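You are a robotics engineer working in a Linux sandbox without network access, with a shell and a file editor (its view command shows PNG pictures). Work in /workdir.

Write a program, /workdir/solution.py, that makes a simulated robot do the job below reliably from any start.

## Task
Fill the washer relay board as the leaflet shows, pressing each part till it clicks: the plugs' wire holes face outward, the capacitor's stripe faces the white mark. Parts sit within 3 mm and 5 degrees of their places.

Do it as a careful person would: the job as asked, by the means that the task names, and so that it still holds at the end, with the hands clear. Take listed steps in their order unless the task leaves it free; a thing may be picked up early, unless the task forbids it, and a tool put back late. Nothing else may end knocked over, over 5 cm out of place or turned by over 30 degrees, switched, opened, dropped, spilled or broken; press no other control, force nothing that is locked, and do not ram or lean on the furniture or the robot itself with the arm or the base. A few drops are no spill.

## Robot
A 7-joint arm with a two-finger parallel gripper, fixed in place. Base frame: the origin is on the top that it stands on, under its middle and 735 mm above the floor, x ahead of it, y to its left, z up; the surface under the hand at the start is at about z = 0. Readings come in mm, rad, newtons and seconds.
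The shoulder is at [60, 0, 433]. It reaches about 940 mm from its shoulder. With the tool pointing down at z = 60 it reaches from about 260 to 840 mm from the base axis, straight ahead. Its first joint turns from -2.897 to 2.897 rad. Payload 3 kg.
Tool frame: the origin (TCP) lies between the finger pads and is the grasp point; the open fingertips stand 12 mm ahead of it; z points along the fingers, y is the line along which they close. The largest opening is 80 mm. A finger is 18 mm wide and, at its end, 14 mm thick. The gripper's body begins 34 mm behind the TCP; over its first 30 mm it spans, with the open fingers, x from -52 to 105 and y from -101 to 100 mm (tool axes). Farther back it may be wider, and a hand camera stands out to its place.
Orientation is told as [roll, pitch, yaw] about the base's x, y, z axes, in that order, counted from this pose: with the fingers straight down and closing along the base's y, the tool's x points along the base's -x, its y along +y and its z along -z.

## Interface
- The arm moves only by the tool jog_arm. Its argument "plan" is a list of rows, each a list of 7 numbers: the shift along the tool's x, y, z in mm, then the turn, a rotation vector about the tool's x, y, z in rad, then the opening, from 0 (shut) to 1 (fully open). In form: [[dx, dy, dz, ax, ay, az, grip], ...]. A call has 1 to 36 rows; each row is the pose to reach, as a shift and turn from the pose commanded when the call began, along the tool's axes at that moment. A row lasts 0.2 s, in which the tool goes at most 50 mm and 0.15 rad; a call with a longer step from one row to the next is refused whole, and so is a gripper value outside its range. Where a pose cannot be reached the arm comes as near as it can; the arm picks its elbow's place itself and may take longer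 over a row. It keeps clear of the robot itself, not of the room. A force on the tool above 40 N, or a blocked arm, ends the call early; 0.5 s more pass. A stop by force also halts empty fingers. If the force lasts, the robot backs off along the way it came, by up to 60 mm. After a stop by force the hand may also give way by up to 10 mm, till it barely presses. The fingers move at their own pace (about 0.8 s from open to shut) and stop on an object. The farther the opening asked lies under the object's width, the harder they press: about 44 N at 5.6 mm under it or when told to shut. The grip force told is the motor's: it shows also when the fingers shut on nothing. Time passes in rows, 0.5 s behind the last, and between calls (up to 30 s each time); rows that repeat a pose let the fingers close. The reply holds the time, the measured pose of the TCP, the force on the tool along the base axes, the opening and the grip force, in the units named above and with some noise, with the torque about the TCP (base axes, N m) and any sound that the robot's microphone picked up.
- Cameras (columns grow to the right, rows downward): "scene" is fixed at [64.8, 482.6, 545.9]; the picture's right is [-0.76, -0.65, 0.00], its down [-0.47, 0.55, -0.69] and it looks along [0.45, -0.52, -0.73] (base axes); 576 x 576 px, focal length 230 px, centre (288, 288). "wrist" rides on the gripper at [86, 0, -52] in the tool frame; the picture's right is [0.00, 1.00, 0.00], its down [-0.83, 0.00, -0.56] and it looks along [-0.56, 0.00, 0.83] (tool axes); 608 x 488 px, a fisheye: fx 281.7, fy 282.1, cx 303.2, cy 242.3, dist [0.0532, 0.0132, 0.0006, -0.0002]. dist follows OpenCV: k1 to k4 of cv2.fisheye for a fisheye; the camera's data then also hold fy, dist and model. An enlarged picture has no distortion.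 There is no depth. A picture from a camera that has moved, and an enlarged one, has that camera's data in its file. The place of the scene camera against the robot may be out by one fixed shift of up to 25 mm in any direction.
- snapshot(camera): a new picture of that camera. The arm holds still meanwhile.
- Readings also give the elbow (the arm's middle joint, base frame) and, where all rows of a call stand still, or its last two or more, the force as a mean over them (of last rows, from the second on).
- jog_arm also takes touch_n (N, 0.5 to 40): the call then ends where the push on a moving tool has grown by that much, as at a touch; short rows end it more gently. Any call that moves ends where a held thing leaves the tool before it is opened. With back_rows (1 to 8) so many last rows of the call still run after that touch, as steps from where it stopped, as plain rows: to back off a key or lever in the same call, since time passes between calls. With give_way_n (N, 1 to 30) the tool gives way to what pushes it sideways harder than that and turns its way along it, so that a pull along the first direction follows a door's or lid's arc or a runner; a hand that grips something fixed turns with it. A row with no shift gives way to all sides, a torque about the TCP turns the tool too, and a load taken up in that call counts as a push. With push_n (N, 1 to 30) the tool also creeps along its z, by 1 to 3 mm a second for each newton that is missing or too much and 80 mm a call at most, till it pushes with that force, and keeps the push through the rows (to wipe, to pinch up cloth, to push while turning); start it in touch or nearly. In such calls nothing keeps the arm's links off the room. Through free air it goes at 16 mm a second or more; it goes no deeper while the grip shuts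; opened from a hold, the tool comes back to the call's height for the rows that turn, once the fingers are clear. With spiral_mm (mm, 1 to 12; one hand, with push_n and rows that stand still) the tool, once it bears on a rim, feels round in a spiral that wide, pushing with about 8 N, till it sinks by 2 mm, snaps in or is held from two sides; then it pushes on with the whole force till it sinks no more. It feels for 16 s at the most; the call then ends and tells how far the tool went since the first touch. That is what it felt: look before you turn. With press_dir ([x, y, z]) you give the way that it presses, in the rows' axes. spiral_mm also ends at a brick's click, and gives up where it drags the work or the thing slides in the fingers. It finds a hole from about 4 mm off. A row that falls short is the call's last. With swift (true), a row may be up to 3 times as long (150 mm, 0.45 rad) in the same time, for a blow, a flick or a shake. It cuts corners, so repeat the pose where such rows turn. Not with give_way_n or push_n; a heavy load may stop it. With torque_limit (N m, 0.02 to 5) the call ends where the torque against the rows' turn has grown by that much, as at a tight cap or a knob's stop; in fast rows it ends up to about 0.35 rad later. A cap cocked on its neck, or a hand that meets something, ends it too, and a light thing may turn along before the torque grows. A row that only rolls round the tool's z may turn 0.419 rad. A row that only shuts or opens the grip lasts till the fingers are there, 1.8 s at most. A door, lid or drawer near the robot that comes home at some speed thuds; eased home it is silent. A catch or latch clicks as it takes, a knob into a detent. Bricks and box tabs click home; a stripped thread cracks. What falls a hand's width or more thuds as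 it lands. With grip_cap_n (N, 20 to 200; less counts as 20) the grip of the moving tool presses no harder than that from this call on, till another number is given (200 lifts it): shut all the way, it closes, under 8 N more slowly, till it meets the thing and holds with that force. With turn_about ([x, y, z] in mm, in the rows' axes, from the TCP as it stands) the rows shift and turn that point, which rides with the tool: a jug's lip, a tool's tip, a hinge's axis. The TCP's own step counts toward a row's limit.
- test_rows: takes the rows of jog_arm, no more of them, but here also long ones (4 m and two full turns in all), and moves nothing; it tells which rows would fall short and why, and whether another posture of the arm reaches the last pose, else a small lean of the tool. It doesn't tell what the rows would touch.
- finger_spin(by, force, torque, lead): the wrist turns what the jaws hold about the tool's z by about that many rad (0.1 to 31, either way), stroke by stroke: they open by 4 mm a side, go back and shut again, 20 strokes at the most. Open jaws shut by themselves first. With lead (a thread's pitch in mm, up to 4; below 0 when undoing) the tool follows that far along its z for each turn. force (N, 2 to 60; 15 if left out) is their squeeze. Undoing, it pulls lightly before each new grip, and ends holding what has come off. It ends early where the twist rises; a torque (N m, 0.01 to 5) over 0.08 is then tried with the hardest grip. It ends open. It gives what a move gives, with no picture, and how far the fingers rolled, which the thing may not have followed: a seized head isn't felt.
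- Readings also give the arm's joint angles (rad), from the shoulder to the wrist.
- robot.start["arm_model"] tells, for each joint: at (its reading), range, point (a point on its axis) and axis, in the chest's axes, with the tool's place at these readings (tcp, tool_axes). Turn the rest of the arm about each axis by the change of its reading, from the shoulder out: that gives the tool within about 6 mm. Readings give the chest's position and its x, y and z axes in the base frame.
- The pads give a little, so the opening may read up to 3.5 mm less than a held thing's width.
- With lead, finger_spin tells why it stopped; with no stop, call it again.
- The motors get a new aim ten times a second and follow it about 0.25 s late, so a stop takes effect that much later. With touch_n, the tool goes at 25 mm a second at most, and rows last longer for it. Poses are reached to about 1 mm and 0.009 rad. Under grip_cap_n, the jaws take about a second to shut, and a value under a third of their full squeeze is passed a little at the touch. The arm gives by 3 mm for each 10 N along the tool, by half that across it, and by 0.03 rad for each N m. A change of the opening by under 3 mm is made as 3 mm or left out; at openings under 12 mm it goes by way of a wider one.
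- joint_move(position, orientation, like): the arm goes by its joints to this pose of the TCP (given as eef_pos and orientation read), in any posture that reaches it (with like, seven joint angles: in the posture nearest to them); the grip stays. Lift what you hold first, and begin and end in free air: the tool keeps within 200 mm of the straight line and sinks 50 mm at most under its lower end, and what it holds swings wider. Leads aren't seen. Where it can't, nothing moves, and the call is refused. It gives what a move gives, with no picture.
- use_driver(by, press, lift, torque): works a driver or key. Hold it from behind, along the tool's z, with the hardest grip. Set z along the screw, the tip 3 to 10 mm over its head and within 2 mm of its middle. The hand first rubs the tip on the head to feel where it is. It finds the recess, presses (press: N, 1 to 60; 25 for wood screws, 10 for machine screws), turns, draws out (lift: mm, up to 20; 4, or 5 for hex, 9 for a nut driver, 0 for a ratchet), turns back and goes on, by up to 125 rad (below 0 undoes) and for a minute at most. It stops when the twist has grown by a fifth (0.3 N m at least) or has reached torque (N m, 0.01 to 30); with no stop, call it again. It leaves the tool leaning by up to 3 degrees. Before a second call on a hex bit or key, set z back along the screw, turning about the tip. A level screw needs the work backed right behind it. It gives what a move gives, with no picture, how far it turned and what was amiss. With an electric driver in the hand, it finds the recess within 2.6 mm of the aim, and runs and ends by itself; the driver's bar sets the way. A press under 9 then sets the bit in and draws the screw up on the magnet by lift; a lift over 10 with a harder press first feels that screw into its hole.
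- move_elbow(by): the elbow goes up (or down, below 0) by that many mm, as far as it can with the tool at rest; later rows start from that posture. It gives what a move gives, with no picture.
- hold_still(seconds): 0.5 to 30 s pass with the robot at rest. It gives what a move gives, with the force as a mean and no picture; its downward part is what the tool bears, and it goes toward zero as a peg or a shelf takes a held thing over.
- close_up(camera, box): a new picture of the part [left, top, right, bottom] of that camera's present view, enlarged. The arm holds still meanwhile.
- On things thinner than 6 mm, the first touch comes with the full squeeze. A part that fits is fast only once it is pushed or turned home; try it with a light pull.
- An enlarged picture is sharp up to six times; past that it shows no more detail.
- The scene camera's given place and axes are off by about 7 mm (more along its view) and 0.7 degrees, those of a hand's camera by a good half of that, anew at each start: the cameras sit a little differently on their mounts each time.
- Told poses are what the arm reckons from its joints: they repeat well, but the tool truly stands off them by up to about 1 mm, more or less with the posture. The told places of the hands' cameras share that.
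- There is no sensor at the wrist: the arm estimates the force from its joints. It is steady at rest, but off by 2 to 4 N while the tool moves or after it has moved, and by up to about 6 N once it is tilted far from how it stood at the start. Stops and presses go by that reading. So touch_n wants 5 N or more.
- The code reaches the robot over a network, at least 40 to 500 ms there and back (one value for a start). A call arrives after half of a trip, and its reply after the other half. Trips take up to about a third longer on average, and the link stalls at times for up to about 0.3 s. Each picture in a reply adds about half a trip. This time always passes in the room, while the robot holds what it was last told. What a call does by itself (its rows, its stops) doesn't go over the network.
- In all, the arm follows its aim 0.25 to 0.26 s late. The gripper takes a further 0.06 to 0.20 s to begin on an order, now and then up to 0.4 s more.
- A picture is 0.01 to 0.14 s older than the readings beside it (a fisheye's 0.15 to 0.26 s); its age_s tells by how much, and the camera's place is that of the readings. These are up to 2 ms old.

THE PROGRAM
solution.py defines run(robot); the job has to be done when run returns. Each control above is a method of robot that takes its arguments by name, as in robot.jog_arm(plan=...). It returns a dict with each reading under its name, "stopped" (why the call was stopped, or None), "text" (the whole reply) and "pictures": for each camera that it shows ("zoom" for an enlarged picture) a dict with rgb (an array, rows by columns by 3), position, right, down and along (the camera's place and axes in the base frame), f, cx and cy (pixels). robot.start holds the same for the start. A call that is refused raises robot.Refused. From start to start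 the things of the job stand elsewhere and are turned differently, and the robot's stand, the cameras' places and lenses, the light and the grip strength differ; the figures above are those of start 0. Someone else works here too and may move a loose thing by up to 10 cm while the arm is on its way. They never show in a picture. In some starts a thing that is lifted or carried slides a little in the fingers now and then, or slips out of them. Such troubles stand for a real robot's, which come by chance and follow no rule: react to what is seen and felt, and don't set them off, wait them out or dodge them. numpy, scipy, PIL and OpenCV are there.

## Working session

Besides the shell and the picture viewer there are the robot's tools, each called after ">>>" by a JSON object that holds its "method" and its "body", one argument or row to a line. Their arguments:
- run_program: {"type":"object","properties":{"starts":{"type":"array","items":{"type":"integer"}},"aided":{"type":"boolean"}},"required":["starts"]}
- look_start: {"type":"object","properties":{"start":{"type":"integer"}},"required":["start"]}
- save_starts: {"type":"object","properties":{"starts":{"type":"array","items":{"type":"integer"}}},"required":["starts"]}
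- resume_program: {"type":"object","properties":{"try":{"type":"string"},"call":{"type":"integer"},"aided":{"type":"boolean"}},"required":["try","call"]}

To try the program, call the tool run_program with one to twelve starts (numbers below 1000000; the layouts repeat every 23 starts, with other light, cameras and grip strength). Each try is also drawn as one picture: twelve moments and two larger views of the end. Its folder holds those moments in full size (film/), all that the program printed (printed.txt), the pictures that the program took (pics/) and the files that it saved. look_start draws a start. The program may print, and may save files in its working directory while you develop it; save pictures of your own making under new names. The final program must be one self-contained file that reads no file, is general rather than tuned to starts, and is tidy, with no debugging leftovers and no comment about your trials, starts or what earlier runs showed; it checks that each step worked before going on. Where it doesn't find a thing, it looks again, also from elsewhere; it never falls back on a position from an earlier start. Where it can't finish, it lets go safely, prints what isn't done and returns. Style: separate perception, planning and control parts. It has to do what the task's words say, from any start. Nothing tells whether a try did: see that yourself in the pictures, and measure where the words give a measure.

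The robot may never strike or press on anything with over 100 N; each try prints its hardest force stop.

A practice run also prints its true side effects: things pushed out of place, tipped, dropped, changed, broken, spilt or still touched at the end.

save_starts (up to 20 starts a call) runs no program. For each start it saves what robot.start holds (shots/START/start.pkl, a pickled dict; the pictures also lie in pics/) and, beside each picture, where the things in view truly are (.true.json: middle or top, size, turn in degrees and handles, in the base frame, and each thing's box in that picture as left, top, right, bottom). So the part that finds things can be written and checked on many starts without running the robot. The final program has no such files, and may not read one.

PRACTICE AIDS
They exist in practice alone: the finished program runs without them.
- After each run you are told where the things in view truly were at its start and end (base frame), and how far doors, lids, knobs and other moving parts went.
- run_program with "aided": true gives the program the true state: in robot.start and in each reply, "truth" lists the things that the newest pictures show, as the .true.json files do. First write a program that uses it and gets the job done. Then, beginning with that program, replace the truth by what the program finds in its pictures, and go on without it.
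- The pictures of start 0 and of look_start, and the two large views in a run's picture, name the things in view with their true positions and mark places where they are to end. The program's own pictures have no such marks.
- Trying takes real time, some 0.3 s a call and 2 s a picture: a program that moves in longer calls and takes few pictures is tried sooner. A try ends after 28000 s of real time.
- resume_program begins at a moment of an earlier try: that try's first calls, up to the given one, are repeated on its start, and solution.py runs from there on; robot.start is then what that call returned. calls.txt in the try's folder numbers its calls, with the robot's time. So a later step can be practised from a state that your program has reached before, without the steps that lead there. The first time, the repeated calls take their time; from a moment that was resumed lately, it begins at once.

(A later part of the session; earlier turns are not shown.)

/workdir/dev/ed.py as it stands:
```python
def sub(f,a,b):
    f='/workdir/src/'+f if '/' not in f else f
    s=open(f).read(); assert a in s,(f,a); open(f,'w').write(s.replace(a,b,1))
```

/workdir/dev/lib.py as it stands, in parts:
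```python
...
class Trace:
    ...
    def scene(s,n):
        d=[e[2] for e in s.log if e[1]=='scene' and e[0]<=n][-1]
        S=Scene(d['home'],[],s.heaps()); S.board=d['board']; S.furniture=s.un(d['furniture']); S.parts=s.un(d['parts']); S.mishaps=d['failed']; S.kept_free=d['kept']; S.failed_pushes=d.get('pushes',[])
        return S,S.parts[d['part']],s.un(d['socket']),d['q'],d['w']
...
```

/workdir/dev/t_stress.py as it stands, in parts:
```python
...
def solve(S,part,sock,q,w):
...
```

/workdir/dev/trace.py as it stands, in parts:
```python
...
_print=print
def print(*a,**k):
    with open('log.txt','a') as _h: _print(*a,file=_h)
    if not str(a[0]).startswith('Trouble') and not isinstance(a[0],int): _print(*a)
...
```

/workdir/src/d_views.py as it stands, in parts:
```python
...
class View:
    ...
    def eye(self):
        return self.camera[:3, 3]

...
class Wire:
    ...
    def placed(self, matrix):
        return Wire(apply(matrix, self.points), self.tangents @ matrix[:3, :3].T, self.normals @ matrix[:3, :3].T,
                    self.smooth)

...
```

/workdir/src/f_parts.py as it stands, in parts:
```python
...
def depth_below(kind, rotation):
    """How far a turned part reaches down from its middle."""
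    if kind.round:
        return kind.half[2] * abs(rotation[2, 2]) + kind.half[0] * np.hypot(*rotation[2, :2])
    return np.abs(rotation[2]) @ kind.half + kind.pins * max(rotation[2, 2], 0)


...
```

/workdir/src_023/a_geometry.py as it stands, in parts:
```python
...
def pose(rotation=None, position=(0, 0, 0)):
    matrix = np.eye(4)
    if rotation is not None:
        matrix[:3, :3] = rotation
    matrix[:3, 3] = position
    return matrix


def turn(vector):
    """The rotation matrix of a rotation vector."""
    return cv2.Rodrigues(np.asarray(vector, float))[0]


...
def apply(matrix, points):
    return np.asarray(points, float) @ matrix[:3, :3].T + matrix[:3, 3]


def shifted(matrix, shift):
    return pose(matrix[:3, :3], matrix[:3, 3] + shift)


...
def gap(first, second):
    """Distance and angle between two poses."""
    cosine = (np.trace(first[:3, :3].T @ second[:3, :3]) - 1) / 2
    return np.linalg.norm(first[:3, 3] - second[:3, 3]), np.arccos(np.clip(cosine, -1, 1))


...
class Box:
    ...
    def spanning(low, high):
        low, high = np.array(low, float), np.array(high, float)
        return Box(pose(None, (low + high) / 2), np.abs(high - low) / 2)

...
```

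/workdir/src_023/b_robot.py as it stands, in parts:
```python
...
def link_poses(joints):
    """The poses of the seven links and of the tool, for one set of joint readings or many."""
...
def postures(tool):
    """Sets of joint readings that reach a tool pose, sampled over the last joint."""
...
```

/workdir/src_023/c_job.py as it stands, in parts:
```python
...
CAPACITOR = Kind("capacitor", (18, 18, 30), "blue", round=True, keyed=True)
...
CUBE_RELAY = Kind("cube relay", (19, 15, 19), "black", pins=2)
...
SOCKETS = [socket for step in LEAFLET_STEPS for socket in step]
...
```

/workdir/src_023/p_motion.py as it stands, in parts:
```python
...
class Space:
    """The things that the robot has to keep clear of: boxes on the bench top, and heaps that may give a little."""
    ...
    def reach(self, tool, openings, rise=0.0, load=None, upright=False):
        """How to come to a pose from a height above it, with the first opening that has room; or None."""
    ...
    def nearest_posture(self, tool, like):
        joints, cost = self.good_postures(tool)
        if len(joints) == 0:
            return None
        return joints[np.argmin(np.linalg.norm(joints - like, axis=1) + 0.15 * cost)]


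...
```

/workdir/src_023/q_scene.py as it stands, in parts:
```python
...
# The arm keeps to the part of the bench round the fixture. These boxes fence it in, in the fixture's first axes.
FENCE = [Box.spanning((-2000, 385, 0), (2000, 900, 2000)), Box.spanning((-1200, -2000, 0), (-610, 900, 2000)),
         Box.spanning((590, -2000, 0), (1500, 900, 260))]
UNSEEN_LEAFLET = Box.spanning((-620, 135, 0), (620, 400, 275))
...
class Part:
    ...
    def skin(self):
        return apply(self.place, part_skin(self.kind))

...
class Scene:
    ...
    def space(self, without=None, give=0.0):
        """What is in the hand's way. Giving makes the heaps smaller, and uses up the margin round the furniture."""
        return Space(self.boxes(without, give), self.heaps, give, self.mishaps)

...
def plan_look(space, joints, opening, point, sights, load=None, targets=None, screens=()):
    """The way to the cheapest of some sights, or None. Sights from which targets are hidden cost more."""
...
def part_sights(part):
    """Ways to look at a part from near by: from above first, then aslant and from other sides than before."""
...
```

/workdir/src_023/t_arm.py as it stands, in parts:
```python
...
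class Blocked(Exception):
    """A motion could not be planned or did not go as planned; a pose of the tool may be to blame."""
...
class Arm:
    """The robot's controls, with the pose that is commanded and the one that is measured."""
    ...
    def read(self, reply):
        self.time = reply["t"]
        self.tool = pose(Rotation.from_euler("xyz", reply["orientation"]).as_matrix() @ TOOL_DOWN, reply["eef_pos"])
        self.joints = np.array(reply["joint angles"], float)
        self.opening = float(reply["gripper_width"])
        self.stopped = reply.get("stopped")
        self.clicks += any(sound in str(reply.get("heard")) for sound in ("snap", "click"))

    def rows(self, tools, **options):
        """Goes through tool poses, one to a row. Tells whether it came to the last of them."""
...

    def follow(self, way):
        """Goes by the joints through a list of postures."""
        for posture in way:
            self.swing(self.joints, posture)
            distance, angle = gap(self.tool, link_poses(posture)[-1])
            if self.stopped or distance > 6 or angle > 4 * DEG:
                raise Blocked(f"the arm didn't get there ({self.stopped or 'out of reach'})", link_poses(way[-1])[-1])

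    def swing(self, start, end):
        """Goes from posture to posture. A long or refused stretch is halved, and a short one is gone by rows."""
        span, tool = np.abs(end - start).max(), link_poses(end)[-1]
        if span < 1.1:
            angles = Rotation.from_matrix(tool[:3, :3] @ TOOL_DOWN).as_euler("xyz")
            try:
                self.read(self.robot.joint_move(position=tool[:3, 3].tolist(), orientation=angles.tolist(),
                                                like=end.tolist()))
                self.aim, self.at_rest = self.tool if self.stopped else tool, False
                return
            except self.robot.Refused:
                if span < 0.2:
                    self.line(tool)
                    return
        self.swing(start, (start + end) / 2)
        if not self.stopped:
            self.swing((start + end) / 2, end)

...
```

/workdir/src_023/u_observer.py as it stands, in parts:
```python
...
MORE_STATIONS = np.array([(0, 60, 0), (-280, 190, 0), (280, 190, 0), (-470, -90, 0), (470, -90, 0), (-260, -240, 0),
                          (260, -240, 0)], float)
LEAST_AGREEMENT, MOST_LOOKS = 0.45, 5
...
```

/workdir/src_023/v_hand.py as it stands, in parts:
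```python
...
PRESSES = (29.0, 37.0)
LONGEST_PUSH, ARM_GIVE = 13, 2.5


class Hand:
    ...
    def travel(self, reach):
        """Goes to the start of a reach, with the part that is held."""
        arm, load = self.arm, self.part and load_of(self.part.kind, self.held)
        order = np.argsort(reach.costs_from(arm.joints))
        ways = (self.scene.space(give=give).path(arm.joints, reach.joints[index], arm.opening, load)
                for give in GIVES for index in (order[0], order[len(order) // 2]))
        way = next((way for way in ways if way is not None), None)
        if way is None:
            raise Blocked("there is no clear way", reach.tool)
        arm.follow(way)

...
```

```bash
cd /workdir && cat dev/lib.py dev/t_stress.py dev/t_drops.py dev/trace.py build.sh; ls runs | tail -40 | tr '\n' ' '; cat src/b_robot.py
```

```text
import sys,glob,time,pickle; sys.path.insert(0,'/workdir/dev')
from data import load,sheet
for _f in sorted(glob.glob('/workdir/src/*.py')): exec(compile(open(_f).read(),_f,'exec'))
exec(open('/workdir/dev/layouts.py').read())
BP={v[2]:flat_pose(*v[0],v[1]*DEG) for v in LAY.values()}
np.set_printoptions(precision=3,suppress=True,linewidth=170)
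def dataset(k):
    d=load(f'/workdir/data/{k}.pkl'); lens=Lens(); V={}
    for e in d['log']:
        if e['tag']=='scene0': continue
        v=View(e['pic'],lens,e['tool'],e['open']); v.P=e['P']; v.true_tool=e['tool']; V.setdefault(e['tag'],[]).append(v)
    return V,lens,d['things']
def draw(view,pts,col=(255,0,255),im=None,up=1):
    im=cv2.resize(view.rgb,None,fx=up,fy=up,interpolation=cv2.INTER_CUBIC) if im is None else im
    for p in view.pixels(pts): 
        q=np.round((p+.5)*up-.5).astype(int)
        if 0<=q[0]<im.shape[1] and 0<=q[1]<im.shape[0]: im[q[1],q[0]]=col; im[q[1],q[0]-1]=col; im[q[1]-1,q[0]]=col
    return im
def save(im,f='/tmp/a.png'): cv2.imwrite(f,np.ascontiguousarray(im[...,::-1]))
def cdataset(k):
    V,lens,th=dataset(k); lens.error,lens.balance,B=pickle.load(open('/workdir/data/cal.pkl','rb'))[k]
    return V,lens,th,B
NAMES={'small transformer':TRANSFORMER,'can capacitor':CAPACITOR,'heat sink':HEAT_SINK,'heater relay':HEATER_RELAY,'cube relay':CUBE_RELAY,'round buzzer':BUZZER,'fuse carrier':FUSE,'red terminal plug':RED_PLUG,'white terminal plug':WHITE_PLUG,'blue terminal plug':BLUE_PLUG}
def crop(v,P,r,S=96,im=None):
    c=v.pixels(np.array(P,float)); h=r*v.scale(np.array(P,float))
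    M=np.array([[2*h/S,0,c[0]-h],[0,2*h/S,c[1]-h]])
    return cv2.warpAffine(v.rgb if im is None else im,M,(S,S),flags=cv2.WARP_INVERSE_MAP|cv2.INTER_LINEAR)
REAL=(0,1,2,3,4,6,9,14,17,20,21,22)
def scene_of(k):
    if k in REAL: return Trace(f'019_start{184+k}').scene(9999)[0]
    B,L,h,parts=pickle.load(open(f'/workdir/data/scene{k}.pkl','rb'))
    H=Heaps.__new__(Heaps); vars(H).update(h); H.distances=H.distances.astype(np.float32)
    S=Scene(B,leaflet_boxes(L),H); S.parts=[Part(KINDS[i],T,True,True,True) for i,T in parts]; return S
import json,os
def rundir(r): return r if os.path.isdir(r) else sorted(glob.glob(f'/workdir/runs/*{r}'))[-1]
class Trace:
    def __init__(s,r):
        s.dir=rundir(r); d=pickle.load(open(s.dir+'/trace.pkl','rb')); s.log=d['log']; s.h=d['heaps']; s.wide=d.get('wide'); s.pics=None
    def heaps(s):
        H=Heaps.__new__(Heaps); H.to_map,h=s.h
        H.distances=depths(h if h.ndim==3 else MAP_LEVELS<h[...,None]); return H
    def picture(s,d):
        if s.pics is None: s.pics=[(f,json.load(open(f))) for f in sorted(glob.glob(s.dir+'/pics/*.json')) if 'true' not in f]
        f=min(s.pics,key=lambda p:np.abs(np.subtract(p[1]['position'],d['told'][:3,3])).sum()+10*np.abs(np.subtract(p[1]['along'],d['told'][:3,2])).sum()+abs(p[1].get('f',0)-d['focal'][0]))[0]
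        return cv2.imread(f[:-5]+'.png')[...,::-1].copy()
    def un(s,x):
        if isinstance(x,tuple):
            if x[0]=='View':
                v=View.__new__(View); vars(v).update(x[1]); v.lens=Lens(); v.lens.error,v.lens.balance=x[1]['lens']; v.layers={}; v.rgb=s.picture(x[1]); return v
            if x[0]=='Kind': return KINDS[x[1]]
            if x[0]=='Socket': return SOCKETS[x[1]]
            if x[0]=='Box': return Box(x[1],x[2])
            if x[0]=='Part': return Part(**({'seen':True}|{k:(s.un(v) if k!='views' else []) for k,v in x[1].items()}))
        if isinstance(x,list): return [s.un(y) for y in x]
        return x
    def calls(s,name,n=None): return [(e[0],s.un(e[2]),s.un(e[3])) for e in s.log if e[1]==name and (n is None or e[0] in np.ravel(n))]
    def scene(s,n):
        d=[e[2] for e in s.log if e[1]=='scene' and e[0]<=n][-1]
        S=Scene(d['home'],[],s.heaps()); S.board=d['board']; S.furniture=s.un(d['furniture']); S.parts=s.un(d['parts']); S.mishaps=d['failed']; S.kept_free=d['kept']; S.failed_pushes=d.get('pushes',[])
        return S,S.parts[d['part']],s.un(d['socket']),d['q'],d['w']
def show_fit(v,kind,T,S=200,r=28): return crop(v,T[:3,3],r,S,draw(v,apply(T,visible_wire(part_wire(kind))(v,T).points)))
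def pic_view(run,n,lens,opening=80):
    f=glob.glob(f'{rundir(run)}/pics/{n:03d}_*.json')[0]; j=json.load(open(f)); j['rgb']=cv2.imread(f[:-5]+'.png')[...,::-1].copy()
    v=View(j,lens,None,opening); v.tool=v.told@inverse(CAMERA_MOUNT); v.n=n; return v
def pic_numbers(run): return sorted(int(os.path.basename(f).split('_')[0]) for f in glob.glob(rundir(run)+'/pics/*.json') if 'true' not in f)
def recalibrate(run,B):
    lens=Lens(); vs=[v for v in (pic_view(run,n,lens) for n in pic_numbers(run)[1:16]) if v.bend is None and 225<np.linalg.norm(v.eye-B[:3,3]-Z*27)<310]
    lens.error,B=calibrate(vs,[fit_board(v,B)[0] for v in vs]); lens.balance=colour_balance(vs,B); return lens,B
exec(open('/workdir/dev/lib.py').read())
RUNS=sorted(glob.glob('/workdir/runs/02[01]_start*'))
def case(seed):
    rng=np.random.default_rng(seed); r=RUNS[rng.integers(len(RUNS))]; T=Trace(r)
    ns=[e[0] for e in T.log if e[1]=='scene' and e[2]['socket'] is not None]
    n=ns[rng.integers(len(ns))]; S,part,sock,q,w=T.scene(n)
    if sock is None or q is None: return None
    S.mishaps=[]; drop=seed%2
    for _ in range(300):
        a=rng.uniform(0,2*np.pi)
        if drop: P=part.middle+(apply(S.board,sock.seat[:3,3])-part.middle)*rng.uniform(0,1)+turn(Z*a)@X*rng.uniform(0,50)
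        else: P=part.middle+turn(Z*a)@X*rng.uniform(30,100)
        R=turn(Z*rng.uniform(0,2*np.pi))@([np.eye(3),turn(X*np.pi/2),turn(X*-np.pi/2),turn(Y*np.pi/2),turn(X*np.pi)][rng.integers(5)] if drop else part.place[:3,:3])
        g,step=ground_under(P,S.board)
        if g==SOCKET_FLOOR:
            if not drop: continue
            g=SOCKET_TOP
        elif step<9: continue
        new=Part(part.kind,pose(R,(*P[:2],g+depth_below(part.kind,R))),True,True,True)
        sk=new.skin+Z*.3
        if min(b.distance(sk).min() for b in S.boxes(part)+[PEDESTAL])<0 or S.heaps.distance(P*(1,1,0))<0 or STAND_SHADOW.distance(P)<0: continue
        part.place=new.place; return r,n,S,part,sock,q,w,drop
def solve(S,part,sock,q,w):
    row=''
    for it in range(8):
        m=plan_move(S,part,sock,q)
        if m and m.socket: return row+'I'
        if m: row+='M'; part.earlier_places.append(part.place); part.place=coming_to_rest(part.kind,m.bring.tool@m.held); continue
        if part in S.riders() and STAND_SHADOW.distance(part.middle)<55:
            P=plan_slide(S,lack_of_room(S,1,part),20)
            if P: row+='S'; S.move_board(P[-1].boards[-1]); continue
        for o in sorted([o for o in S.loose() if o is not part and gap(o.place,part.place)[0]<75],key=lambda o:gap(o.place,part.place)[0])+[part]:
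            m=plan_move(S,o,None,q)
            if m: row+='m' if o is part else 'o'; o.place=coming_to_rest(o.kind,m.bring.tool@m.held); break
        if m: continue
        r=plan_nudge(S,part)
        if r: row+='N'; part.place=shifted(part.place,r[1]); continue
        if part in S.riders() and STAND_SHADOW.distance(part.middle)<118:
            P=plan_slide(S,lack_of_room(S,1,part,FULL_ROOM),20)
            if P: row+='W'; S.move_board(P[-1].boards[-1]); continue
        return row+' FAIL'
    return row+' LONG'
if sys.argv[0].endswith('t_stress.py'):
  for seed in range(int(sys.argv[1]),int(sys.argv[2])):
    c=case(seed)
    if not c: continue
    r,n,S,part,sock,q,w,drop=c; L=apply(inverse(S.board),part.middle).round(); d=STAND_SHADOW.distance(part.middle); t=time.time()
    print(seed,r[-3:],n,'drop' if drop else 'moved',part.kind.name,L,'stand %.0f heap %.0f'%(d,S.heaps.distance(part.middle)),solve(S,part,sock,q,w),'%.0fs'%(time.time()-t),flush=True)
exec(open('/workdir/dev/lib.py').read())
import re
for r in sorted(glob.glob('/workdir/runs/02[0-9]_start*/log.txt')):
    L=open(r).read().splitlines(); calls={int(l.split()[0]):float(l.split()[1]) for l in open(r[:-7]+'calls.txt')}
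    for i,l in enumerate(L):
        if 'left the tool' in l and not l.startswith('Trouble'):
            n=int(l.split()[0]); P=np.array(eval(re.search(r'\[[^\]]*\]',l).group()))
            pm=[x for x in L[:i] if 'plan_move ==' in x and 'NONE' not in x][-1]; kind=re.search(r'== \S+ (.*?) (FIT|SET)',pm).group(1)
            rl=[x for x in L[:i] if ' relocate ' in x][-1]
            nx=[x for x in L[i:] if f'inspect {kind}' in x and 'LOST' not in x]
            Q=np.array(list(map(float,re.search(r'\(([^)]*)\)',nx[0]).group(1).split()))) if nx else np.zeros(3)
            print(r[14:26],n,l.split()[1],kind,P,'->',Q,'dist %.0f'%np.linalg.norm((P-Q)[:2]),'since',n-int(rl.split()[0]),'dt %.1f'%(calls[n]-calls[n-1]))


# ---------------------------------------------------------------- DEV TRACE
import pickle, time, io
np.set_printoptions(precision=2, suppress=True, linewidth=200)
class _D: n=0; log=[]; things=[]; t0=time.time(); arm=None; scene=None
_print=print
def print(*a,**k):
    with open('log.txt','a') as _h: _print(*a,file=_h)
    if not str(a[0]).startswith('Trouble') and not isinstance(a[0],int): _print(*a)
def _p(*a): print(_D.n,*a)
def _f(a,d=1): return '('+' '.join(f'{x:.{d}f}' for x in np.ravel(a))+')'
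def _pp(T): return _f(T[:3,3])+f' tilt {np.degrees(np.arccos(np.clip(T[2,2],-1,1))):.0f} yaw {np.degrees(yaw_of(T)):.1f}'
def _dd(A,B): E=inverse(A)@B; return _f(E[:3,3])+_f(np.degrees(turn_vector(E[:3,:3])))
def _truth(p):
    if not _D.things: return ''
    t=min(_D.things,key=lambda t:np.linalg.norm(np.subtract(t['centre'],p)))
    return f" | true {t['name'][:9]} d{_f(np.subtract(p,t['centre']))} tilt {t['tilt']} yaw {t['yaw']}"
class _Proxy:
    def __init__(s,r): s.r=r; s.start=r.start; s.Refused=r.Refused
    def __getattr__(s,n):
        def call(**k):
            try: r=getattr(s.r,n)(**k)
            except s.Refused as e: _p('    REFUSED',n,str(e)[:60],_f(_D.obs.arm.joints,2),'>',_f(k.get('like',[0]),2),_f(k.get('position',[0]),0)); raise
            _D.n+=1
            t=r.get('truth'); t=t['things'] if isinstance(t,dict) else t
            if t: _D.things=[x for x in t if 'size' in x and max(x['size'])<40]
            if n in('jog_arm','joint_move') and (r.get('stopped') or r.get('heard') or 'touch_n' in k and k['touch_n']>15):
                _p('   ',n,{a:k[a] for a in k if a in('touch_n','push_n')},r['eef_pos'],'F',r['force'],'w',r['gripper_width'],(r.get('stopped') or '').split(';')[0][-60:],r.get('heard') or '',r.get('the tool went since the first touch') or '')
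            return r
        return call
_vi=View.__init__
def _vinit(s,*a): _vi(s,*a); s.n=_D.n
View.__init__=_vinit
View.__getstate__=lambda s:{k:v for k,v in vars(s).items() if k not in('rgb','layers')}
def _plain(x):
    if isinstance(x,View): return ('View',x.__getstate__()|{'lens':(x.lens.error,x.lens.balance)})
    if isinstance(x,Kind): return ('Kind',KINDS.index(x))
    if isinstance(x,Box): return ('Box',x.frame,x.half)
    if isinstance(x,Socket): return ('Socket',SOCKETS.index(x))
    if isinstance(x,Part): return ('Part',{k:_plain(v) for k,v in vars(x).items()})
    if isinstance(x,(list,tuple)): return [_plain(y) for y in x]
    return x if isinstance(x,(np.ndarray,int,float,str,bool,np.floating,np.bool_)) else None
def _wrap(name,show,keep=True):
    f=globals()[name]
    def g(*a,**k):
        t=time.time(); pa=_plain(a) if keep else None; r=f(*a,**k); s=show(r,*a,**k)
        if keep: _D.log.append((_D.n,name,pa,_plain(r)))
        if s: _p(name,s,f'[{time.time()-t:.0f}s]'*(time.time()-t>3))
        return r
    globals()[name]=g
_wrap('fit_board',lambda r,v,g,*a,**k:f'{r[1]:.2f} {_dd(g,r[0])}')
_wrap('calibrate',lambda r,*a:f'{_f(r[0],3)} {_pp(r[1])}')
_wrap('find_leaflet',lambda r,*a:'None' if r is None else _pp(r))
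_wrap('read_shape',lambda r,k,vs,*a:f'{k.name} v{[v.n for v in r[2]]}/{vs[-1].n} {r[1]:.2f} {_pp(r[0])}' if r[1]>.4 else f'{k.name} {r[1]:.2f}')
_wrap('read_marks',lambda r,*a:'')
_wrap('relocate',lambda r,k,v,T,*a:f'{k.name} {r[1]:.2f} d{_f(r[0][:3,3]-T[:3,3])} {np.degrees(gap(T,r[0])[1]):.1f}')
_wrap('locate_held',lambda r,k,v,T:f'{k.name} {r[1]:.2f} d{_f(r[0][:3,3]-T[:3,3])}{_f(np.degrees(turn_vector(r[0][:3,:3]@T[:3,:3].T)))}'+_truth(apply(v.tool,r[0][:3,3])))
_wrap('face_stripe',lambda r,vs,T,*a:f'{r[1]:.2f} turned {np.degrees(gap(T,r[0])[1]):.0f} yaw {np.degrees(yaw_of(r[0])):.0f}')
_wrap('orient',lambda r,k,vs,*a:'' if len(vs)<2 or min(r[1:])>.3 else f'{k.name} {r[1]:.2f} {r[2]:.2f}')
_wrap('locate',lambda r,*a,**k:'')
_wrap('find_spots',lambda r,*a:'')
def _tilt(T): return f'{np.degrees(np.arcsin(T[2,0])):.0f}'
def _sm(m,scene,part,socket,q,w=0):
    _D.log.append((_D.n,'scene',dict(home=scene.home,board=scene.board,furniture=_plain(scene.furniture),parts=_plain(scene.parts),failed=list(scene.mishaps),pushes=list(scene.failed_pushes),kept=list(scene.kept_free),part=scene.parts.index(part),socket=_plain(socket),q=q,w=w),None))
    return f'== {socket.name if socket else "-"} {part.kind.name} '+('NONE' if not m else f'{"FIT" if m.socket else "SET"} tilt {_tilt(m.take.tool)}>{_tilt(m.bring.tool)} open {m.take.opening:.0f} to {_f(m.bring.tool[:3,3],0)}')
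_wrap('plan_move',_sm,False)
def _wm(cls,name,show):
    f=getattr(cls,name)
    def g(s,*a,**k):
        r=f(s,*a,**k); t=show(r,s,*a,**k)
        if t: _p(name,t)
        return r
    setattr(cls,name,g)
_wm(Observer,'scan',lambda r,s,*a,**k:' '.join(f'{p.kind.name[:6]}:{p.score:.2f}{_f(p.middle[:2],0)}' for p in s.sightings if p.score>.55))
_wm(Observer,'inspect',lambda r,s,p:f'{p.kind.name} {"LOST " if p not in s.scene.parts else ""}{"SURE" if p.sure else "unsure"} {len(p.views)}/{len(p.looks)} {p.score:.2f} {_pp(p.place)}'+(_truth(p.middle) if not p.last_moved else ''))
_wrap('gripped',lambda r,k,h,w:f'{k.name} w {w} expect {width_of(k,squeezed(k,h)):.1f}..{width_of(k,h):.1f} FAIL' if r is None else '',False)
_wm(Observer,'finds_seated',lambda r,s,p,k:f'{r}'+_truth(p.middle))
def _rel(S): E=inverse(S.home)@S.board; return f'({E[0,3]:.0f},{E[1,3]:.0f},{np.degrees(yaw_of(E)):.1f})'
_wm(Observer,'measure_board',lambda r,s:'stroke-> '+_rel(s.scene))
def _sl(r,scene,g,*a):
    _D.log.append((_D.n,'scene',dict(home=scene.home,board=scene.board,furniture=_plain(scene.furniture),parts=_plain(scene.parts),failed=list(scene.mishaps),pushes=list(scene.failed_pushes),kept=list(scene.kept_free),part=0,socket=None,q=None,w=0),None))
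    return f'{[(*x.stroke.contact[:2].astype(int).tolist(),len(x.boards)*10-10,_tilt(x.reach.tool)) for x in r]} grief {g(scene.board[None])[0]:.1f}'
_wrap('plan_slide',_sl,False)
_wrap('plan_nudge',lambda r,s,p:f'stroke {p.kind.name} '+('NONE' if not r else f'{_f(r[1])} tilt {_tilt(r[0].tool)}'),False)
_wm(Observer,'go_look',lambda r,s,sp,P,*a,**k:'' if r else f'NO WAY to {_f(P,0)} from {_f(s.arm.joints,3)} w {s.arm.opening} hand {sp.hand_room(s.arm.tool,s.arm.opening):.0f} arm {sp.arm_room(s.arm.joints):.0f}')
_wm(Hand,'press',lambda r,s,T:f'{r:.1f} off {_f((s.arm.tool-T)[:2,3])}')
_at=Fitter.attempt
def _attempt(s,f,*a):
    def g(*a):
        try: return f(*a)
        except Blocked: raise
        except Exception: print(__import__('traceback').format_exc()); raise
    return _at(s,g,*a)
Fitter.attempt=_attempt
_run=run
def run(robot):
    oi=Observer.__init__
    def ni(s,arm): oi(s,arm); _D.obs=s
    Observer.__init__=ni
    try: _run(_Proxy(robot))
    except Exception:
        print(__import__('traceback').format_exc())
    finally:
        H=_D.obs.scene and _D.obs.scene.heaps
        S=_D.obs.scene
        if S: _D.log.append((_D.n,'scene',dict(home=S.home,board=S.board,furniture=_plain(S.furniture),parts=_plain(S.parts),failed=[],kept=[],part=0,socket=None,q=None,w=0),None))
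        pickle.dump(dict(log=_D.log,wide=_plain(_D.obs.wide_views),heaps=H and (H.to_map,H.distances<0)),open('trace.pkl','wb')); _p('real',round(time.time()-_D.t0),'cpu',round(time.process_time()),'robot',_D.obs.arm.time,'MB',__import__('resource').getrusage(0).ru_maxrss//1024)
#!/bin/bash
# build.sh [dev] : concatenates src into solution.py (with dev: plus tracing)
cd /workdir; cat src/*.py > solution.py
if [ "$1" = dev ]; then cat dev/trace.py $2 >> solution.py; fi
python3 -c "import ast;ast.parse(open('solution.py').read())"; wc -l solution.py
020_start217 020_start218 020_start219 020_start229 021_start230 021_start235 021_start237 021_start243 021_start244 021_start245 021_start246 021_start247 021_start248 021_start249 021_start250 021_start251 022_start253 022_start254 022_start255 022_start256 022_start257 022_start259 022_start261 022_start262 022_start263 022_start274 022_start275 022_start297 023_start299 023_start300 023_start301 023_start302 023_start303 023_start304 023_start305 023_start306 023_start307 023_start308 023_start309 023_start310 

# ======================================================================================
# The robot's own shape and kinematics
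# ======================================================================================

SHOULDER = np.array([60.0, 0.0, 433.0])
LINKS = [(0, 0, 0), (0, 0, -90), (0, 316, 90), (82.5, 0, 90), (-82.5, 384, -90), (0, 0, 90), (88, 0, 90)]
JOINT_SIGN = np.array([1, 1, 1, -1, 1, -1, 1])
JOINT_ZERO = np.array([0, 0, 0, 0, 0, np.pi, np.pi / 4])
JOINT_LOW = np.array([-2.862, -1.728, -2.862, 0.105, -2.862, -0.576, -3.648])
JOINT_HIGH = np.array([2.862, 1.728, 2.862, 3.037, 2.862, 3.124, 2.077])
FLANGE_TO_TOOL = flat_pose(0, 0, 3 * np.pi / 4, 207)

FULL_OPENING = 80.0
FINGERTIP = 12.0
FINGER_THICKNESS = 15.0
STAND = Box.spanning((-190, -127, 70), (151, 211, 100))
PEDESTAL = Box.spanning((-106, -106, 0), (106, 106, 72))
COLUMN = Box.spanning((-95, -85, 100), (132, 85, 240))
POLE = Box.spanning((-185, 135, 100), (-115, 205, 1500))
BASE_BOXES = [STAND, PEDESTAL, COLUMN, POLE]

HAND_BODY = [
    Box.spanning((-20, -102, -50), (20, 102, -34)),
    Box.spanning((-26, -104, -75), (26, 104, -50)),
    Box.spanning((-32, -104, -104), (32, 104, -75)),
    Box.spanning((-52, -16, -80), (-28, 16, -44)),
    Box(pose(turn(Y * -0.597), (92, 0, -65)), np.array([11.5, 14, 11.5])),
    Box(pose(turn(Y * -0.42), (56, 0, -83)), np.array([32, 6, 5])),
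    Box.spanning((-44, -44, -160), (44, 44, -104)),
    Box.spanning((-32, -94, -150), (32, 104, -104)),
]

# Balls that cover the arm: the link that carries each, its place on that link, its radius.
ARM_BALLS = [
    (2, (0, 0, -130), 66), (2, (0, 0, -60), 66), (2, (40, 20, -10), 66), (3, (0, 0, 45), 62), (3, (0, 0, -45), 62),
    (4, (0, 0, -290), 66), (4, (0, 10, -220), 64), (4, (0, 55, -140), 48), (4, (0, 75, -70), 45),
    (4, (0, 60, 0), 62), (5, (0, 0, 0), 56), (5, (88, 25, 0), 54), (5, (88, -25, 0), 50),
]


def finger_boxes(opening):
    """The two fingers, each as pad, slanted shank and root, in the tool frame."""
    boxes = []
    for side in (-1, 1):
        inner = side * opening / 2
        boxes += [
            Box.spanning((-9, inner, -5.5), (9, inner + side * FINGER_THICKNESS, FINGERTIP)),
            Box(pose(turn(X * side * 0.6), (0, inner + side * 16.5, -14)), np.array([10, 4, 11])),
            Box.spanning((-10.5, inner + side * 10, -34), (10.5, inner + side * 26, -21)),
        ]
    return boxes


def link_step(index, angle):
    """The pose of a link on the one before it, for an array of angles of its joint."""
    reach, rise, twist = LINKS[index]
    ca, sa, c, s = np.cos(twist * DEG), np.sin(twist * DEG), np.cos(angle), np.sin(angle)
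    one, zero = np.ones_like(c), np.zeros_like(c)
    rows = [[c, -s, zero, reach * one], [s * ca, c * ca, -sa * one, -rise * sa * one],
            [s * sa, c * sa, ca * one, rise * ca * one], [zero, zero, zero, one]]
    return np.moveaxis(np.array(rows), (0, 1), (-2, -1))


def link_poses(joints):
    """The poses of the seven links and of the tool, for one set of joint readings or many."""
    angles = np.asarray(joints) * JOINT_SIGN + JOINT_ZERO
    frames, frame = [], pose(None, SHOULDER)
    for index in range(7):
        frame = frame @ link_step(index, angles[..., index])
        frames.append(frame)
    return frames + [frame @ FLANGE_TO_TOOL]


def arm_balls(joints):
    frames = link_poses(joints)
    centres = [frames[link][..., :3, :3] @ np.array(place, float) + frames[link][..., :3, 3]
               for link, place, _ in ARM_BALLS]
    return np.stack(centres, -2), np.array([radius for _, _, radius in ARM_BALLS], float)


def postures(tool):
    """Sets of joint readings that reach a tool pose, sampled over the last joint."""
    last = np.arange(JOINT_LOW[6] + 0.02, JOINT_HIGH[6], 0.05) + JOINT_ZERO[6]
    wrist = tool @ inverse(FLANGE_TO_TOOL) @ np.linalg.inv(link_step(6, last))
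    span = wrist[:, :3, 3] - SHOULDER
    upper, fore, offset = LINKS[2][1], LINKS[4][1], LINKS[3][0]
    a, b = upper * fore - offset ** 2, -offset * (upper + fore)
    cosine = ((span ** 2).sum(1) - upper ** 2 - fore ** 2 - 2 * offset ** 2) / (2 * np.hypot(a, b))
    elbow = np.arctan2(b, a) - np.arccos(np.clip(cosine, -1, 1))
    across = offset * (np.cos(elbow) - 1) + upper * np.sin(elbow)
    along = fore - offset * np.sin(elbow) + upper * np.cos(elbow)
    seen = np.einsum("nji,nj->ni", wrist[:, :3, :3], span)
    sine = seen[:, 2] / np.where(np.abs(across) < 1e-6, 1e-6, across)
    possible = (np.abs(cosine) < 1) & (np.abs(sine) < 1)
    found = []
    for roll in (np.arcsin(np.clip(sine, -1, 1)), np.pi - np.arcsin(np.clip(sine, -1, 1))):
        bend = np.arctan2(along, across * np.cos(roll)) - np.arctan2(seen[:, 1], seen[:, 0])
        forearm = link_step(3, elbow) @ link_step(4, roll) @ link_step(5, bend)
        ball = wrist[:, :3, :3] @ forearm[:, :3, :3].transpose(0, 2, 1)
        for sign in (1, -1):
            angles = np.stack([np.arctan2(sign * ball[:, 1, 2], sign * ball[:, 0, 2]),
                               sign * np.arccos(np.clip(ball[:, 2, 2], -1, 1)),
                               np.arctan2(sign * ball[:, 2, 1], -sign * ball[:, 2, 0]), elbow, roll, bend, last], 1)
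            middle = (JOINT_LOW + JOINT_HIGH) / 2
            found.append((middle + wrap((angles - JOINT_ZERO) * JOINT_SIGN - middle))[possible])
    found = np.concatenate(found)
    return found[((found > JOINT_LOW) & (found < JOINT_HIGH)).all(1)]
```

```bash
cd /workdir && export OMP_NUM_THREADS=1 OPENBLAS_NUM_THREADS=1 && python3 - <<'E'
exec(open('dev/ed.py').read())
sub('q_scene.py','''FENCE = [Box.spanning((-2000, 385, 0), (2000, 900, 2000)), Box.spanning((-1200, -2000, 0), (-610, 900, 2000)),
         Box.spanning((590, -2000, 0), (1500, 900, 260))]''','''FENCE = [Box.spanning((-2000, 440, 0), (2000, 900, 2000)), Box.spanning((-1200, -2000, 0), (-600, 900, 2000)),
         Box.spanning((595, -70, 0), (1500, 900, 260))]''')
E
cat > dev/t_fence.py <<'E'
exec(open('/workdir/dev/t_stress.py').read().split("if sys.argv[0]")[0])
def fresh(run,kind):
    T=Trace(run); n=[e[0] for e in T.log if e[1]=='scene' and e[2]['socket'] is not None and SOCKETS[e[2]['socket'][1]].kind is kind][0]
    S,part,sock,q,w=T.scene(n); S.furniture=S.furniture[:-3]+[b.placed(S.home) for b in FENCE]; S.mishaps=[]
    return S,part,sock,q,w
if __name__=='__main__':
  rng=np.random.default_rng(0)
  for run,kind,uv in (('022_start253',CUBE_RELAY,(-132,385)),('022_start254',CAPACITOR,(592,-175))):
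    for i in range(6):
        S,part,sock,q,w=fresh(run,kind)
        R=turn(Z*rng.uniform(0,2*np.pi))@[turn(X*np.pi/2),np.eye(3),turn(X*np.pi),turn(Y*np.pi/2),turn(X*np.pi/2),turn(X*np.pi/2)][i]
        P=apply(S.home,(*uv,0)); part.place=pose(R,(*P[:2],depth_below(kind,R))); t=time.time()
        look=plan_look(S.space(),q,40,part.middle,part_sights(part),targets=part.skin[::5],screens=[S.heaps,*S.furniture])
        print(run,kind.name,P.round(),i,'look',look is not None,solve(S,part,sock,q,w),'%.0fs'%(time.time()-t),flush=True)
E
python3 dev/t_fence.py
```

```text
022_start253 cube relay [422. 447.   0.] 0 look True MMI 5s
022_start253 cube relay [422. 447.   0.] 1 look True MI 4s
022_start253 cube relay [422. 447.   0.] 2 look True MMI 7s
022_start253 cube relay [422. 447.   0.] 3 look True MMI 6s
022_start253 cube relay [422. 447.   0.] 4 look True MI 3s
022_start253 cube relay [422. 447.   0.] 5 look True MI 4s
022_start254 capacitor [ 505. -425.    0.] 0 look True MI 2s
022_start254 capacitor [ 505. -425.    0.] 1 look True I 2s
022_start254 capacitor [ 505. -425.    0.] 2 look True MMI 3s
022_start254 capacitor [ 505. -425.    0.] 3 look True MMI 4s
022_start254 capacitor [ 505. -425.    0.] 4 look True MI 2s
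022_start254 capacitor [ 505. -425.    0.] 5 look True MI 3s
```

```bash
cd /workdir && export OMP_NUM_THREADS=1 OPENBLAS_NUM_THREADS=1 && python3 dev/t_drops.py; cat runs/023_start300/calls.txt | head -80 | tail -50; cat runs/023_start300/printed.txt | sort | uniq -c | sort -rn | head
```

```text
020_start215 691 joint_move cube relay [ 213.4 -290.3   70.3] -> [ 230.5 -301.9   19.4] dist 21 since 5 dt 3.3
020_start215 910 joint_move buzzer [366.8  21.8  82.3] -> [380.6  50.    8. ] dist 31 since 5 dt 2.2
020_start218 281 jog_arm transformer [260.6 173.7  63.3] -> [259.4 174.9  23.4] dist 2 since 4 dt 1.5
020_start218 866 joint_move red plug [439.5  -8.9  70.2] -> [ 409.1 -126.8    6.5] dist 122 since 16 dt 1.8
020_start229 596 joint_move fuse carrier [406.9 216.6  43.5] -> [367.6 224.7   5.4] dist 40 since 7 dt 1.7
021_start245 524 joint_move cube relay [ 241.7 -125.1   84.4] -> [249.3 -49.1  20.7] dist 76 since 6 dt 1.6
021_start245 570 joint_move cube relay [244.9 -99.5  66.9] -> [248.5 -73.1  20.6] dist 27 since 5 dt 1.7
021_start245 1002 joint_move white plug [346.8 -70.8  76.4] -> [353.7 -95.2   9.3] dist 25 since 5 dt 2.8
021_start246 447 joint_move cube relay [341.6   9.   75.8] -> [350.8  15.7  10.7] dist 11 since 5 dt 2.7
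021_start247 386 joint_move heat sink [436.6  21.5  44.7] -> [438.7  19.7   8. ] dist 3 since 5 dt 1.3
021_start247 422 joint_move heat sink [439.6  -8.6  74.4] -> [377.5 -19.1  14. ] dist 63 since 8 dt 1.7
021_start247 1026 joint_move red plug [ 233.6 -268.9   63.9] -> [ 240.8 -256.3   15.5] dist 15 since 6 dt 2.1
021_start248 241 joint_move transformer [238.7 712.9  63.8] -> [236.  711.4  23.1] dist 3 since 5 dt 0.6
021_start248 396 joint_move cube relay [ 29.4 411.7  63.1] -> [-10.5 522.8   7.5] dist 118 since 8 dt 1.9
021_start250 705 joint_move blue plug [ 302.  -206.4   68.5] -> [ 312.7 -205.5   15.5] dist 11 since 5 dt 2.7
021_start251 302 jog_arm capacitor [338.1 331.2  46.1] -> [337.6 327.6   9.4] dist 4 since 4 dt 1.9
021_start251 540 joint_move heat sink [190.6 508.7  53.5] -> [193.9 508.   17.8] dist 3 since 5 dt 1.3
021_start251 580 joint_move heat sink [171.4 480.7  50.5] -> [168.3 450.2  17.2] dist 31 since 7 dt 2.1
021_start251 662 joint_move heat sink [178.9 384.2  52.6] -> [186.8 397.6  17. ] dist 16 since 5 dt 2.3
022_start254 224 joint_move capacitor [330.3 -38.6  56.2] -> [364.3  44.7  18. ] dist 90 since 5 dt 1.4
022_start254 456 jog_arm heater relay [ 377.9 -212.6   42.3] -> [ 411.9 -188.     7.2] dist 42 since 10 dt 1.3
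022_start261 429 jog_arm heat sink [239.4 172.8  51. ] -> [240.4 174.5  17. ] dist 2 since 4 dt 1.3
022_start261 476 jog_arm heat sink [440.6  17.9  31.5] -> [437.9  20.    8. ] dist 3 since 9 dt 1.9
022_start261 742 joint_move cube relay [353.  -69.2  94.6] -> [378.5 -54.6  11.5] dist 29 since 5 dt 2.0
022_start263 472 joint_move cube relay [ 264.5 -118.9   86.5] -> [295.2 -69.1  16.4] dist 59 since 6 dt 1.7
31 42.2 s close_up
32 45.0 s close_up
33 50.4 s close_up
34 50.9 s close_up
35 60.8 s close_up
36 61.9 s close_up
37 69.0 s close_up
38 70.1 s close_up
39 77.5 s close_up
40 91.1 s close_up
41 92.2 s close_up
42 109.3 s close_up
43 118.2 s joint_move
44 120.2 s joint_move
45 121.2 s hold_still
46 121.3 s snapshot
47 121.4 s close_up
48 121.7 s close_up
49 122.9 s close_up
50 123.2 s close_up
51 131.0 s close_up
52 132.0 s close_up
53 133.4 s close_up
54 136.8 s close_up
55 140.2 s close_up
56 146.6 s close_up
57 151.9 s joint_move
58 153.4 s joint_move
59 155.1 s joint_move
60 156.7 s joint_move
61 157.8 s hold_still
62 157.8 s snapshot
63 160.5 s joint_move
64 162.3 s joint_move
65 163.4 s hold_still
66 163.4 s snapshot
67 168.2 s joint_move
68 169.2 s hold_still
69 169.3 s close_up
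70 172.9 s joint_move
71 173.9 s hold_still
72 174.0 s close_up
73 179.1 s joint_move
74 180.1 s hold_still
75 180.2 s close_up
76 182.5 s joint_move
77 184.6 s joint_move
78 185.7 s hold_still
79 185.7 s close_up
80 188.1 s joint_move
     17 Trouble: there is no way to take the capacitor.
      1 Trouble: the white plug isn't as it was.
      1 Trouble: the heat sink isn't as it was.
      1 Trouble: the capacitor didn't come up.
      1 Trouble: the arm didn't get there (the held thing left the tool; the commanded pose is now the measured one).
      1 Not done: C1, T1, K4, HS, K1, K2, K3, F1, BZ, J3, J2, J1
```

```bash
cd /workdir && python3 - <<'E'
exec(open('dev/ed.py').read())
sub('t_arm.py','''    def follow(self, way):
        """Goes by the joints through a list of postures."""
        for posture in way:
            self.swing(self.joints, posture)
''','''    def follow(self, way, stride=np.inf):
        """Goes by the joints through a list of postures. Short strides of the tool keep it slow."""
        for posture in way:
            self.swing(self.joints, posture, stride)
''')
sub('t_arm.py','''    def swing(self, start, end):''','''    def swing(self, start, end, stride):''')
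sub('t_arm.py','''        if span < 1.1:
''','''        if span < 1.1 and gap(link_poses(start)[-1], tool)[0] < stride:
''')
sub('t_arm.py','''        self.swing(start, (start + end) / 2)
        if not self.stopped:
            self.swing((start + end) / 2, end)''','''        self.swing(start, (start + end) / 2, stride)
        if not self.stopped:
            self.swing((start + end) / 2, end, stride)''')
sub('v_hand.py','''        """Goes to the start of a reach, with the part that is held."""''','''        """Goes to the start of a reach, gently if a part is held."""''')
sub('v_hand.py','''            raise Blocked("there is no clear way", reach.tool)
        arm.follow(way)''','''            raise Blocked("there is no clear way", reach.tool)
        arm.follow(way, CARRYING_STRIDE if self.part else np.inf)''')
sub('v_hand.py','''LONGEST_PUSH, ARM_GIVE = 13, 2.5
''','''LONGEST_PUSH, ARM_GIVE = 13, 2.5
CARRYING_STRIDE = 70.0
''')
sub('u_observer.py','''                          (260, -240, 0)], float)''','''                          (260, -240, 0), (0, 290, 0), (-460, 280, 0), (460, 280, 0)], float)''')
E
./build.sh dev; cat > /tmp/probe.py <<'E'


def run(robot):
    arm = Arm(robot)
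    for d in (10, 20, 35, 50, 70, 100, 150, 250):
        for s in (1, -1):
            t = arm.time
            tool = shifted(arm.aim, Y * d * s)
            q = Space([]).nearest_posture(tool, arm.joints)
            span = np.abs(q - arm.joints).max()
            arm.follow([q])
            _print(d, round(span, 2), round(arm.time - t, 2))
    t = arm.time; arm.rows([arm.aim]); _print('row', arm.time - t)
E
./build.sh dev /tmp/probe.py
```

```text
3226 solution.py
3239 solution.py
```

>>> {"method": "run_program", "body": {
  "starts": [0]
}}

```text
start 0: the program ran to its end; ended at 24 s after 17 calls; force stops 0; side effects: none; picture: runs/024_start0/film.png
truly, at the start (base frame, mm): small transformer middle [62.0, 306.0, 22.0], turned -45.0 degrees; can capacitor middle [393.0, 18.0, 18.0], turned 61.0 degrees; heat sink middle [98.0, 272.0, 17.0], turned -152.0 degrees; heater relay middle [457.0, -131.0, 16.0], turned -10.0 degrees; cube relay middle [153.0, 306.0, 8.0], turned 158.0 degrees; cube relay middle [-10.0, 332.0, 11.0], turned -154.0 degrees; cube relay middle [398.0, -125.0, 17.0], turned 77.0 degrees; round buzzer middle [101.0, 350.0, 8.0], turned -19.0 degrees; fuse carrier middle [380.0, -100.0, 18.0], turned 45.0 degrees; red terminal plug middle [451.0, -208.0, 7.0], turned -64.0 degrees; white terminal plug middle [-29.0, 298.0, 7.0], turned -137.0 degrees; blue terminal plug middle [398.0, -52.0, 16.0], turned -136.0 degrees; relay board leaflet middle [655.0, 54.0, 133.0], turned -33.0 degrees; yellow towel middle [598.0, -232.0, 24.0], its own corners [[551.0, -160.0, 3.0], [655.0, -184.0, 5.0], [727.0, -315.0, 13.0], [569.0, -170.0, 40.0]], 24% lying open; washer relay board middle [244.0, 81.0, 22.0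], turned -45.0 degrees; relay fixture plate middle [244.0, 81.0, 13.0], turned -45.0 degrees
truly, at the end (base frame, mm): small transformer middle [62.0, 306.0, 22.0], turned -45.0 degrees; can capacitor middle [393.0, 18.0, 18.0], turned 61.0 degrees; heat sink middle [98.0, 272.0, 17.0], turned -152.0 degrees; heater relay middle [457.0, -131.0, 16.0], turned -10.0 degrees; cube relay middle [153.0, 306.0, 8.0], turned 158.0 degrees; cube relay middle [-10.0, 332.0, 11.0], turned -154.0 degrees; cube relay middle [398.0, -125.0, 17.0], turned 77.0 degrees; round buzzer middle [101.0, 350.0, 8.0], turned -19.0 degrees; fuse carrier middle [380.0, -100.0, 18.0], turned 45.0 degrees; red terminal plug middle [451.0, -208.0, 7.0], turned -64.0 degrees; white terminal plug middle [-29.0, 298.0, 7.0], turned -137.0 degrees; blue terminal plug middle [398.0, -52.0, 16.0], turned -136.0 degrees; relay board leaflet middle [655.0, 54.0, 133.0], turned -33.0 degrees; yellow towel middle [598.0, -232.0, 24.0], its own corners [[551.0, -160.0, 3.0], [655.0, -184.0, 5.0], [727.0, -315.0, 13.0], [569.0, -170.0, 40.0]], 24% lying open; washer relay board middle [244.0, 81.0, 22.0], turned -45.0 degrees; relay fixture plate middle [244.0, 81.0, 13.0], turned -45.0 degrees
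10 0.06 0.9
10 0.03 1.0
20 0.06 1.1
20 0.06 1.1
35 0.15 1.2
35 0.12 1.2
50 0.12 1.2
50 0.11 1.2
70 0.16 1.3
70 0.15 1.2
100 0.21 1.5
100 0.21 1.5
150 0.32 1.6
150 0.31 1.6
250 0.52 2.5
250 0.5 2.6
row 0.9000000000000021
```

```bash
cd /workdir && sed -i 's/^CARRYING_STRIDE = 70.0/CARRYING_STRIDE = 60.0/' src/v_hand.py && ./build.sh && rm -rf src_025 && cp -r src src_025 && tail -12 solution.py && awk 'length>120' solution.py | wc -l
```

```text
3118 solution.py


def run(robot):
    fitter = Fitter(Arm(robot))
    try:
        fitter.work()
    except TROUBLES as trouble:
        print(f"Stopped: {trouble}.")
        if fitter.hand and fitter.hand.still_holds():
            fitter.hand.put_down_here()
    empty = fitter.scene.empty_sockets() if fitter.scene else SOCKETS
    print("Not done: " + ", ".join(socket.name for socket in empty) if empty else "The board is filled.")
0
```

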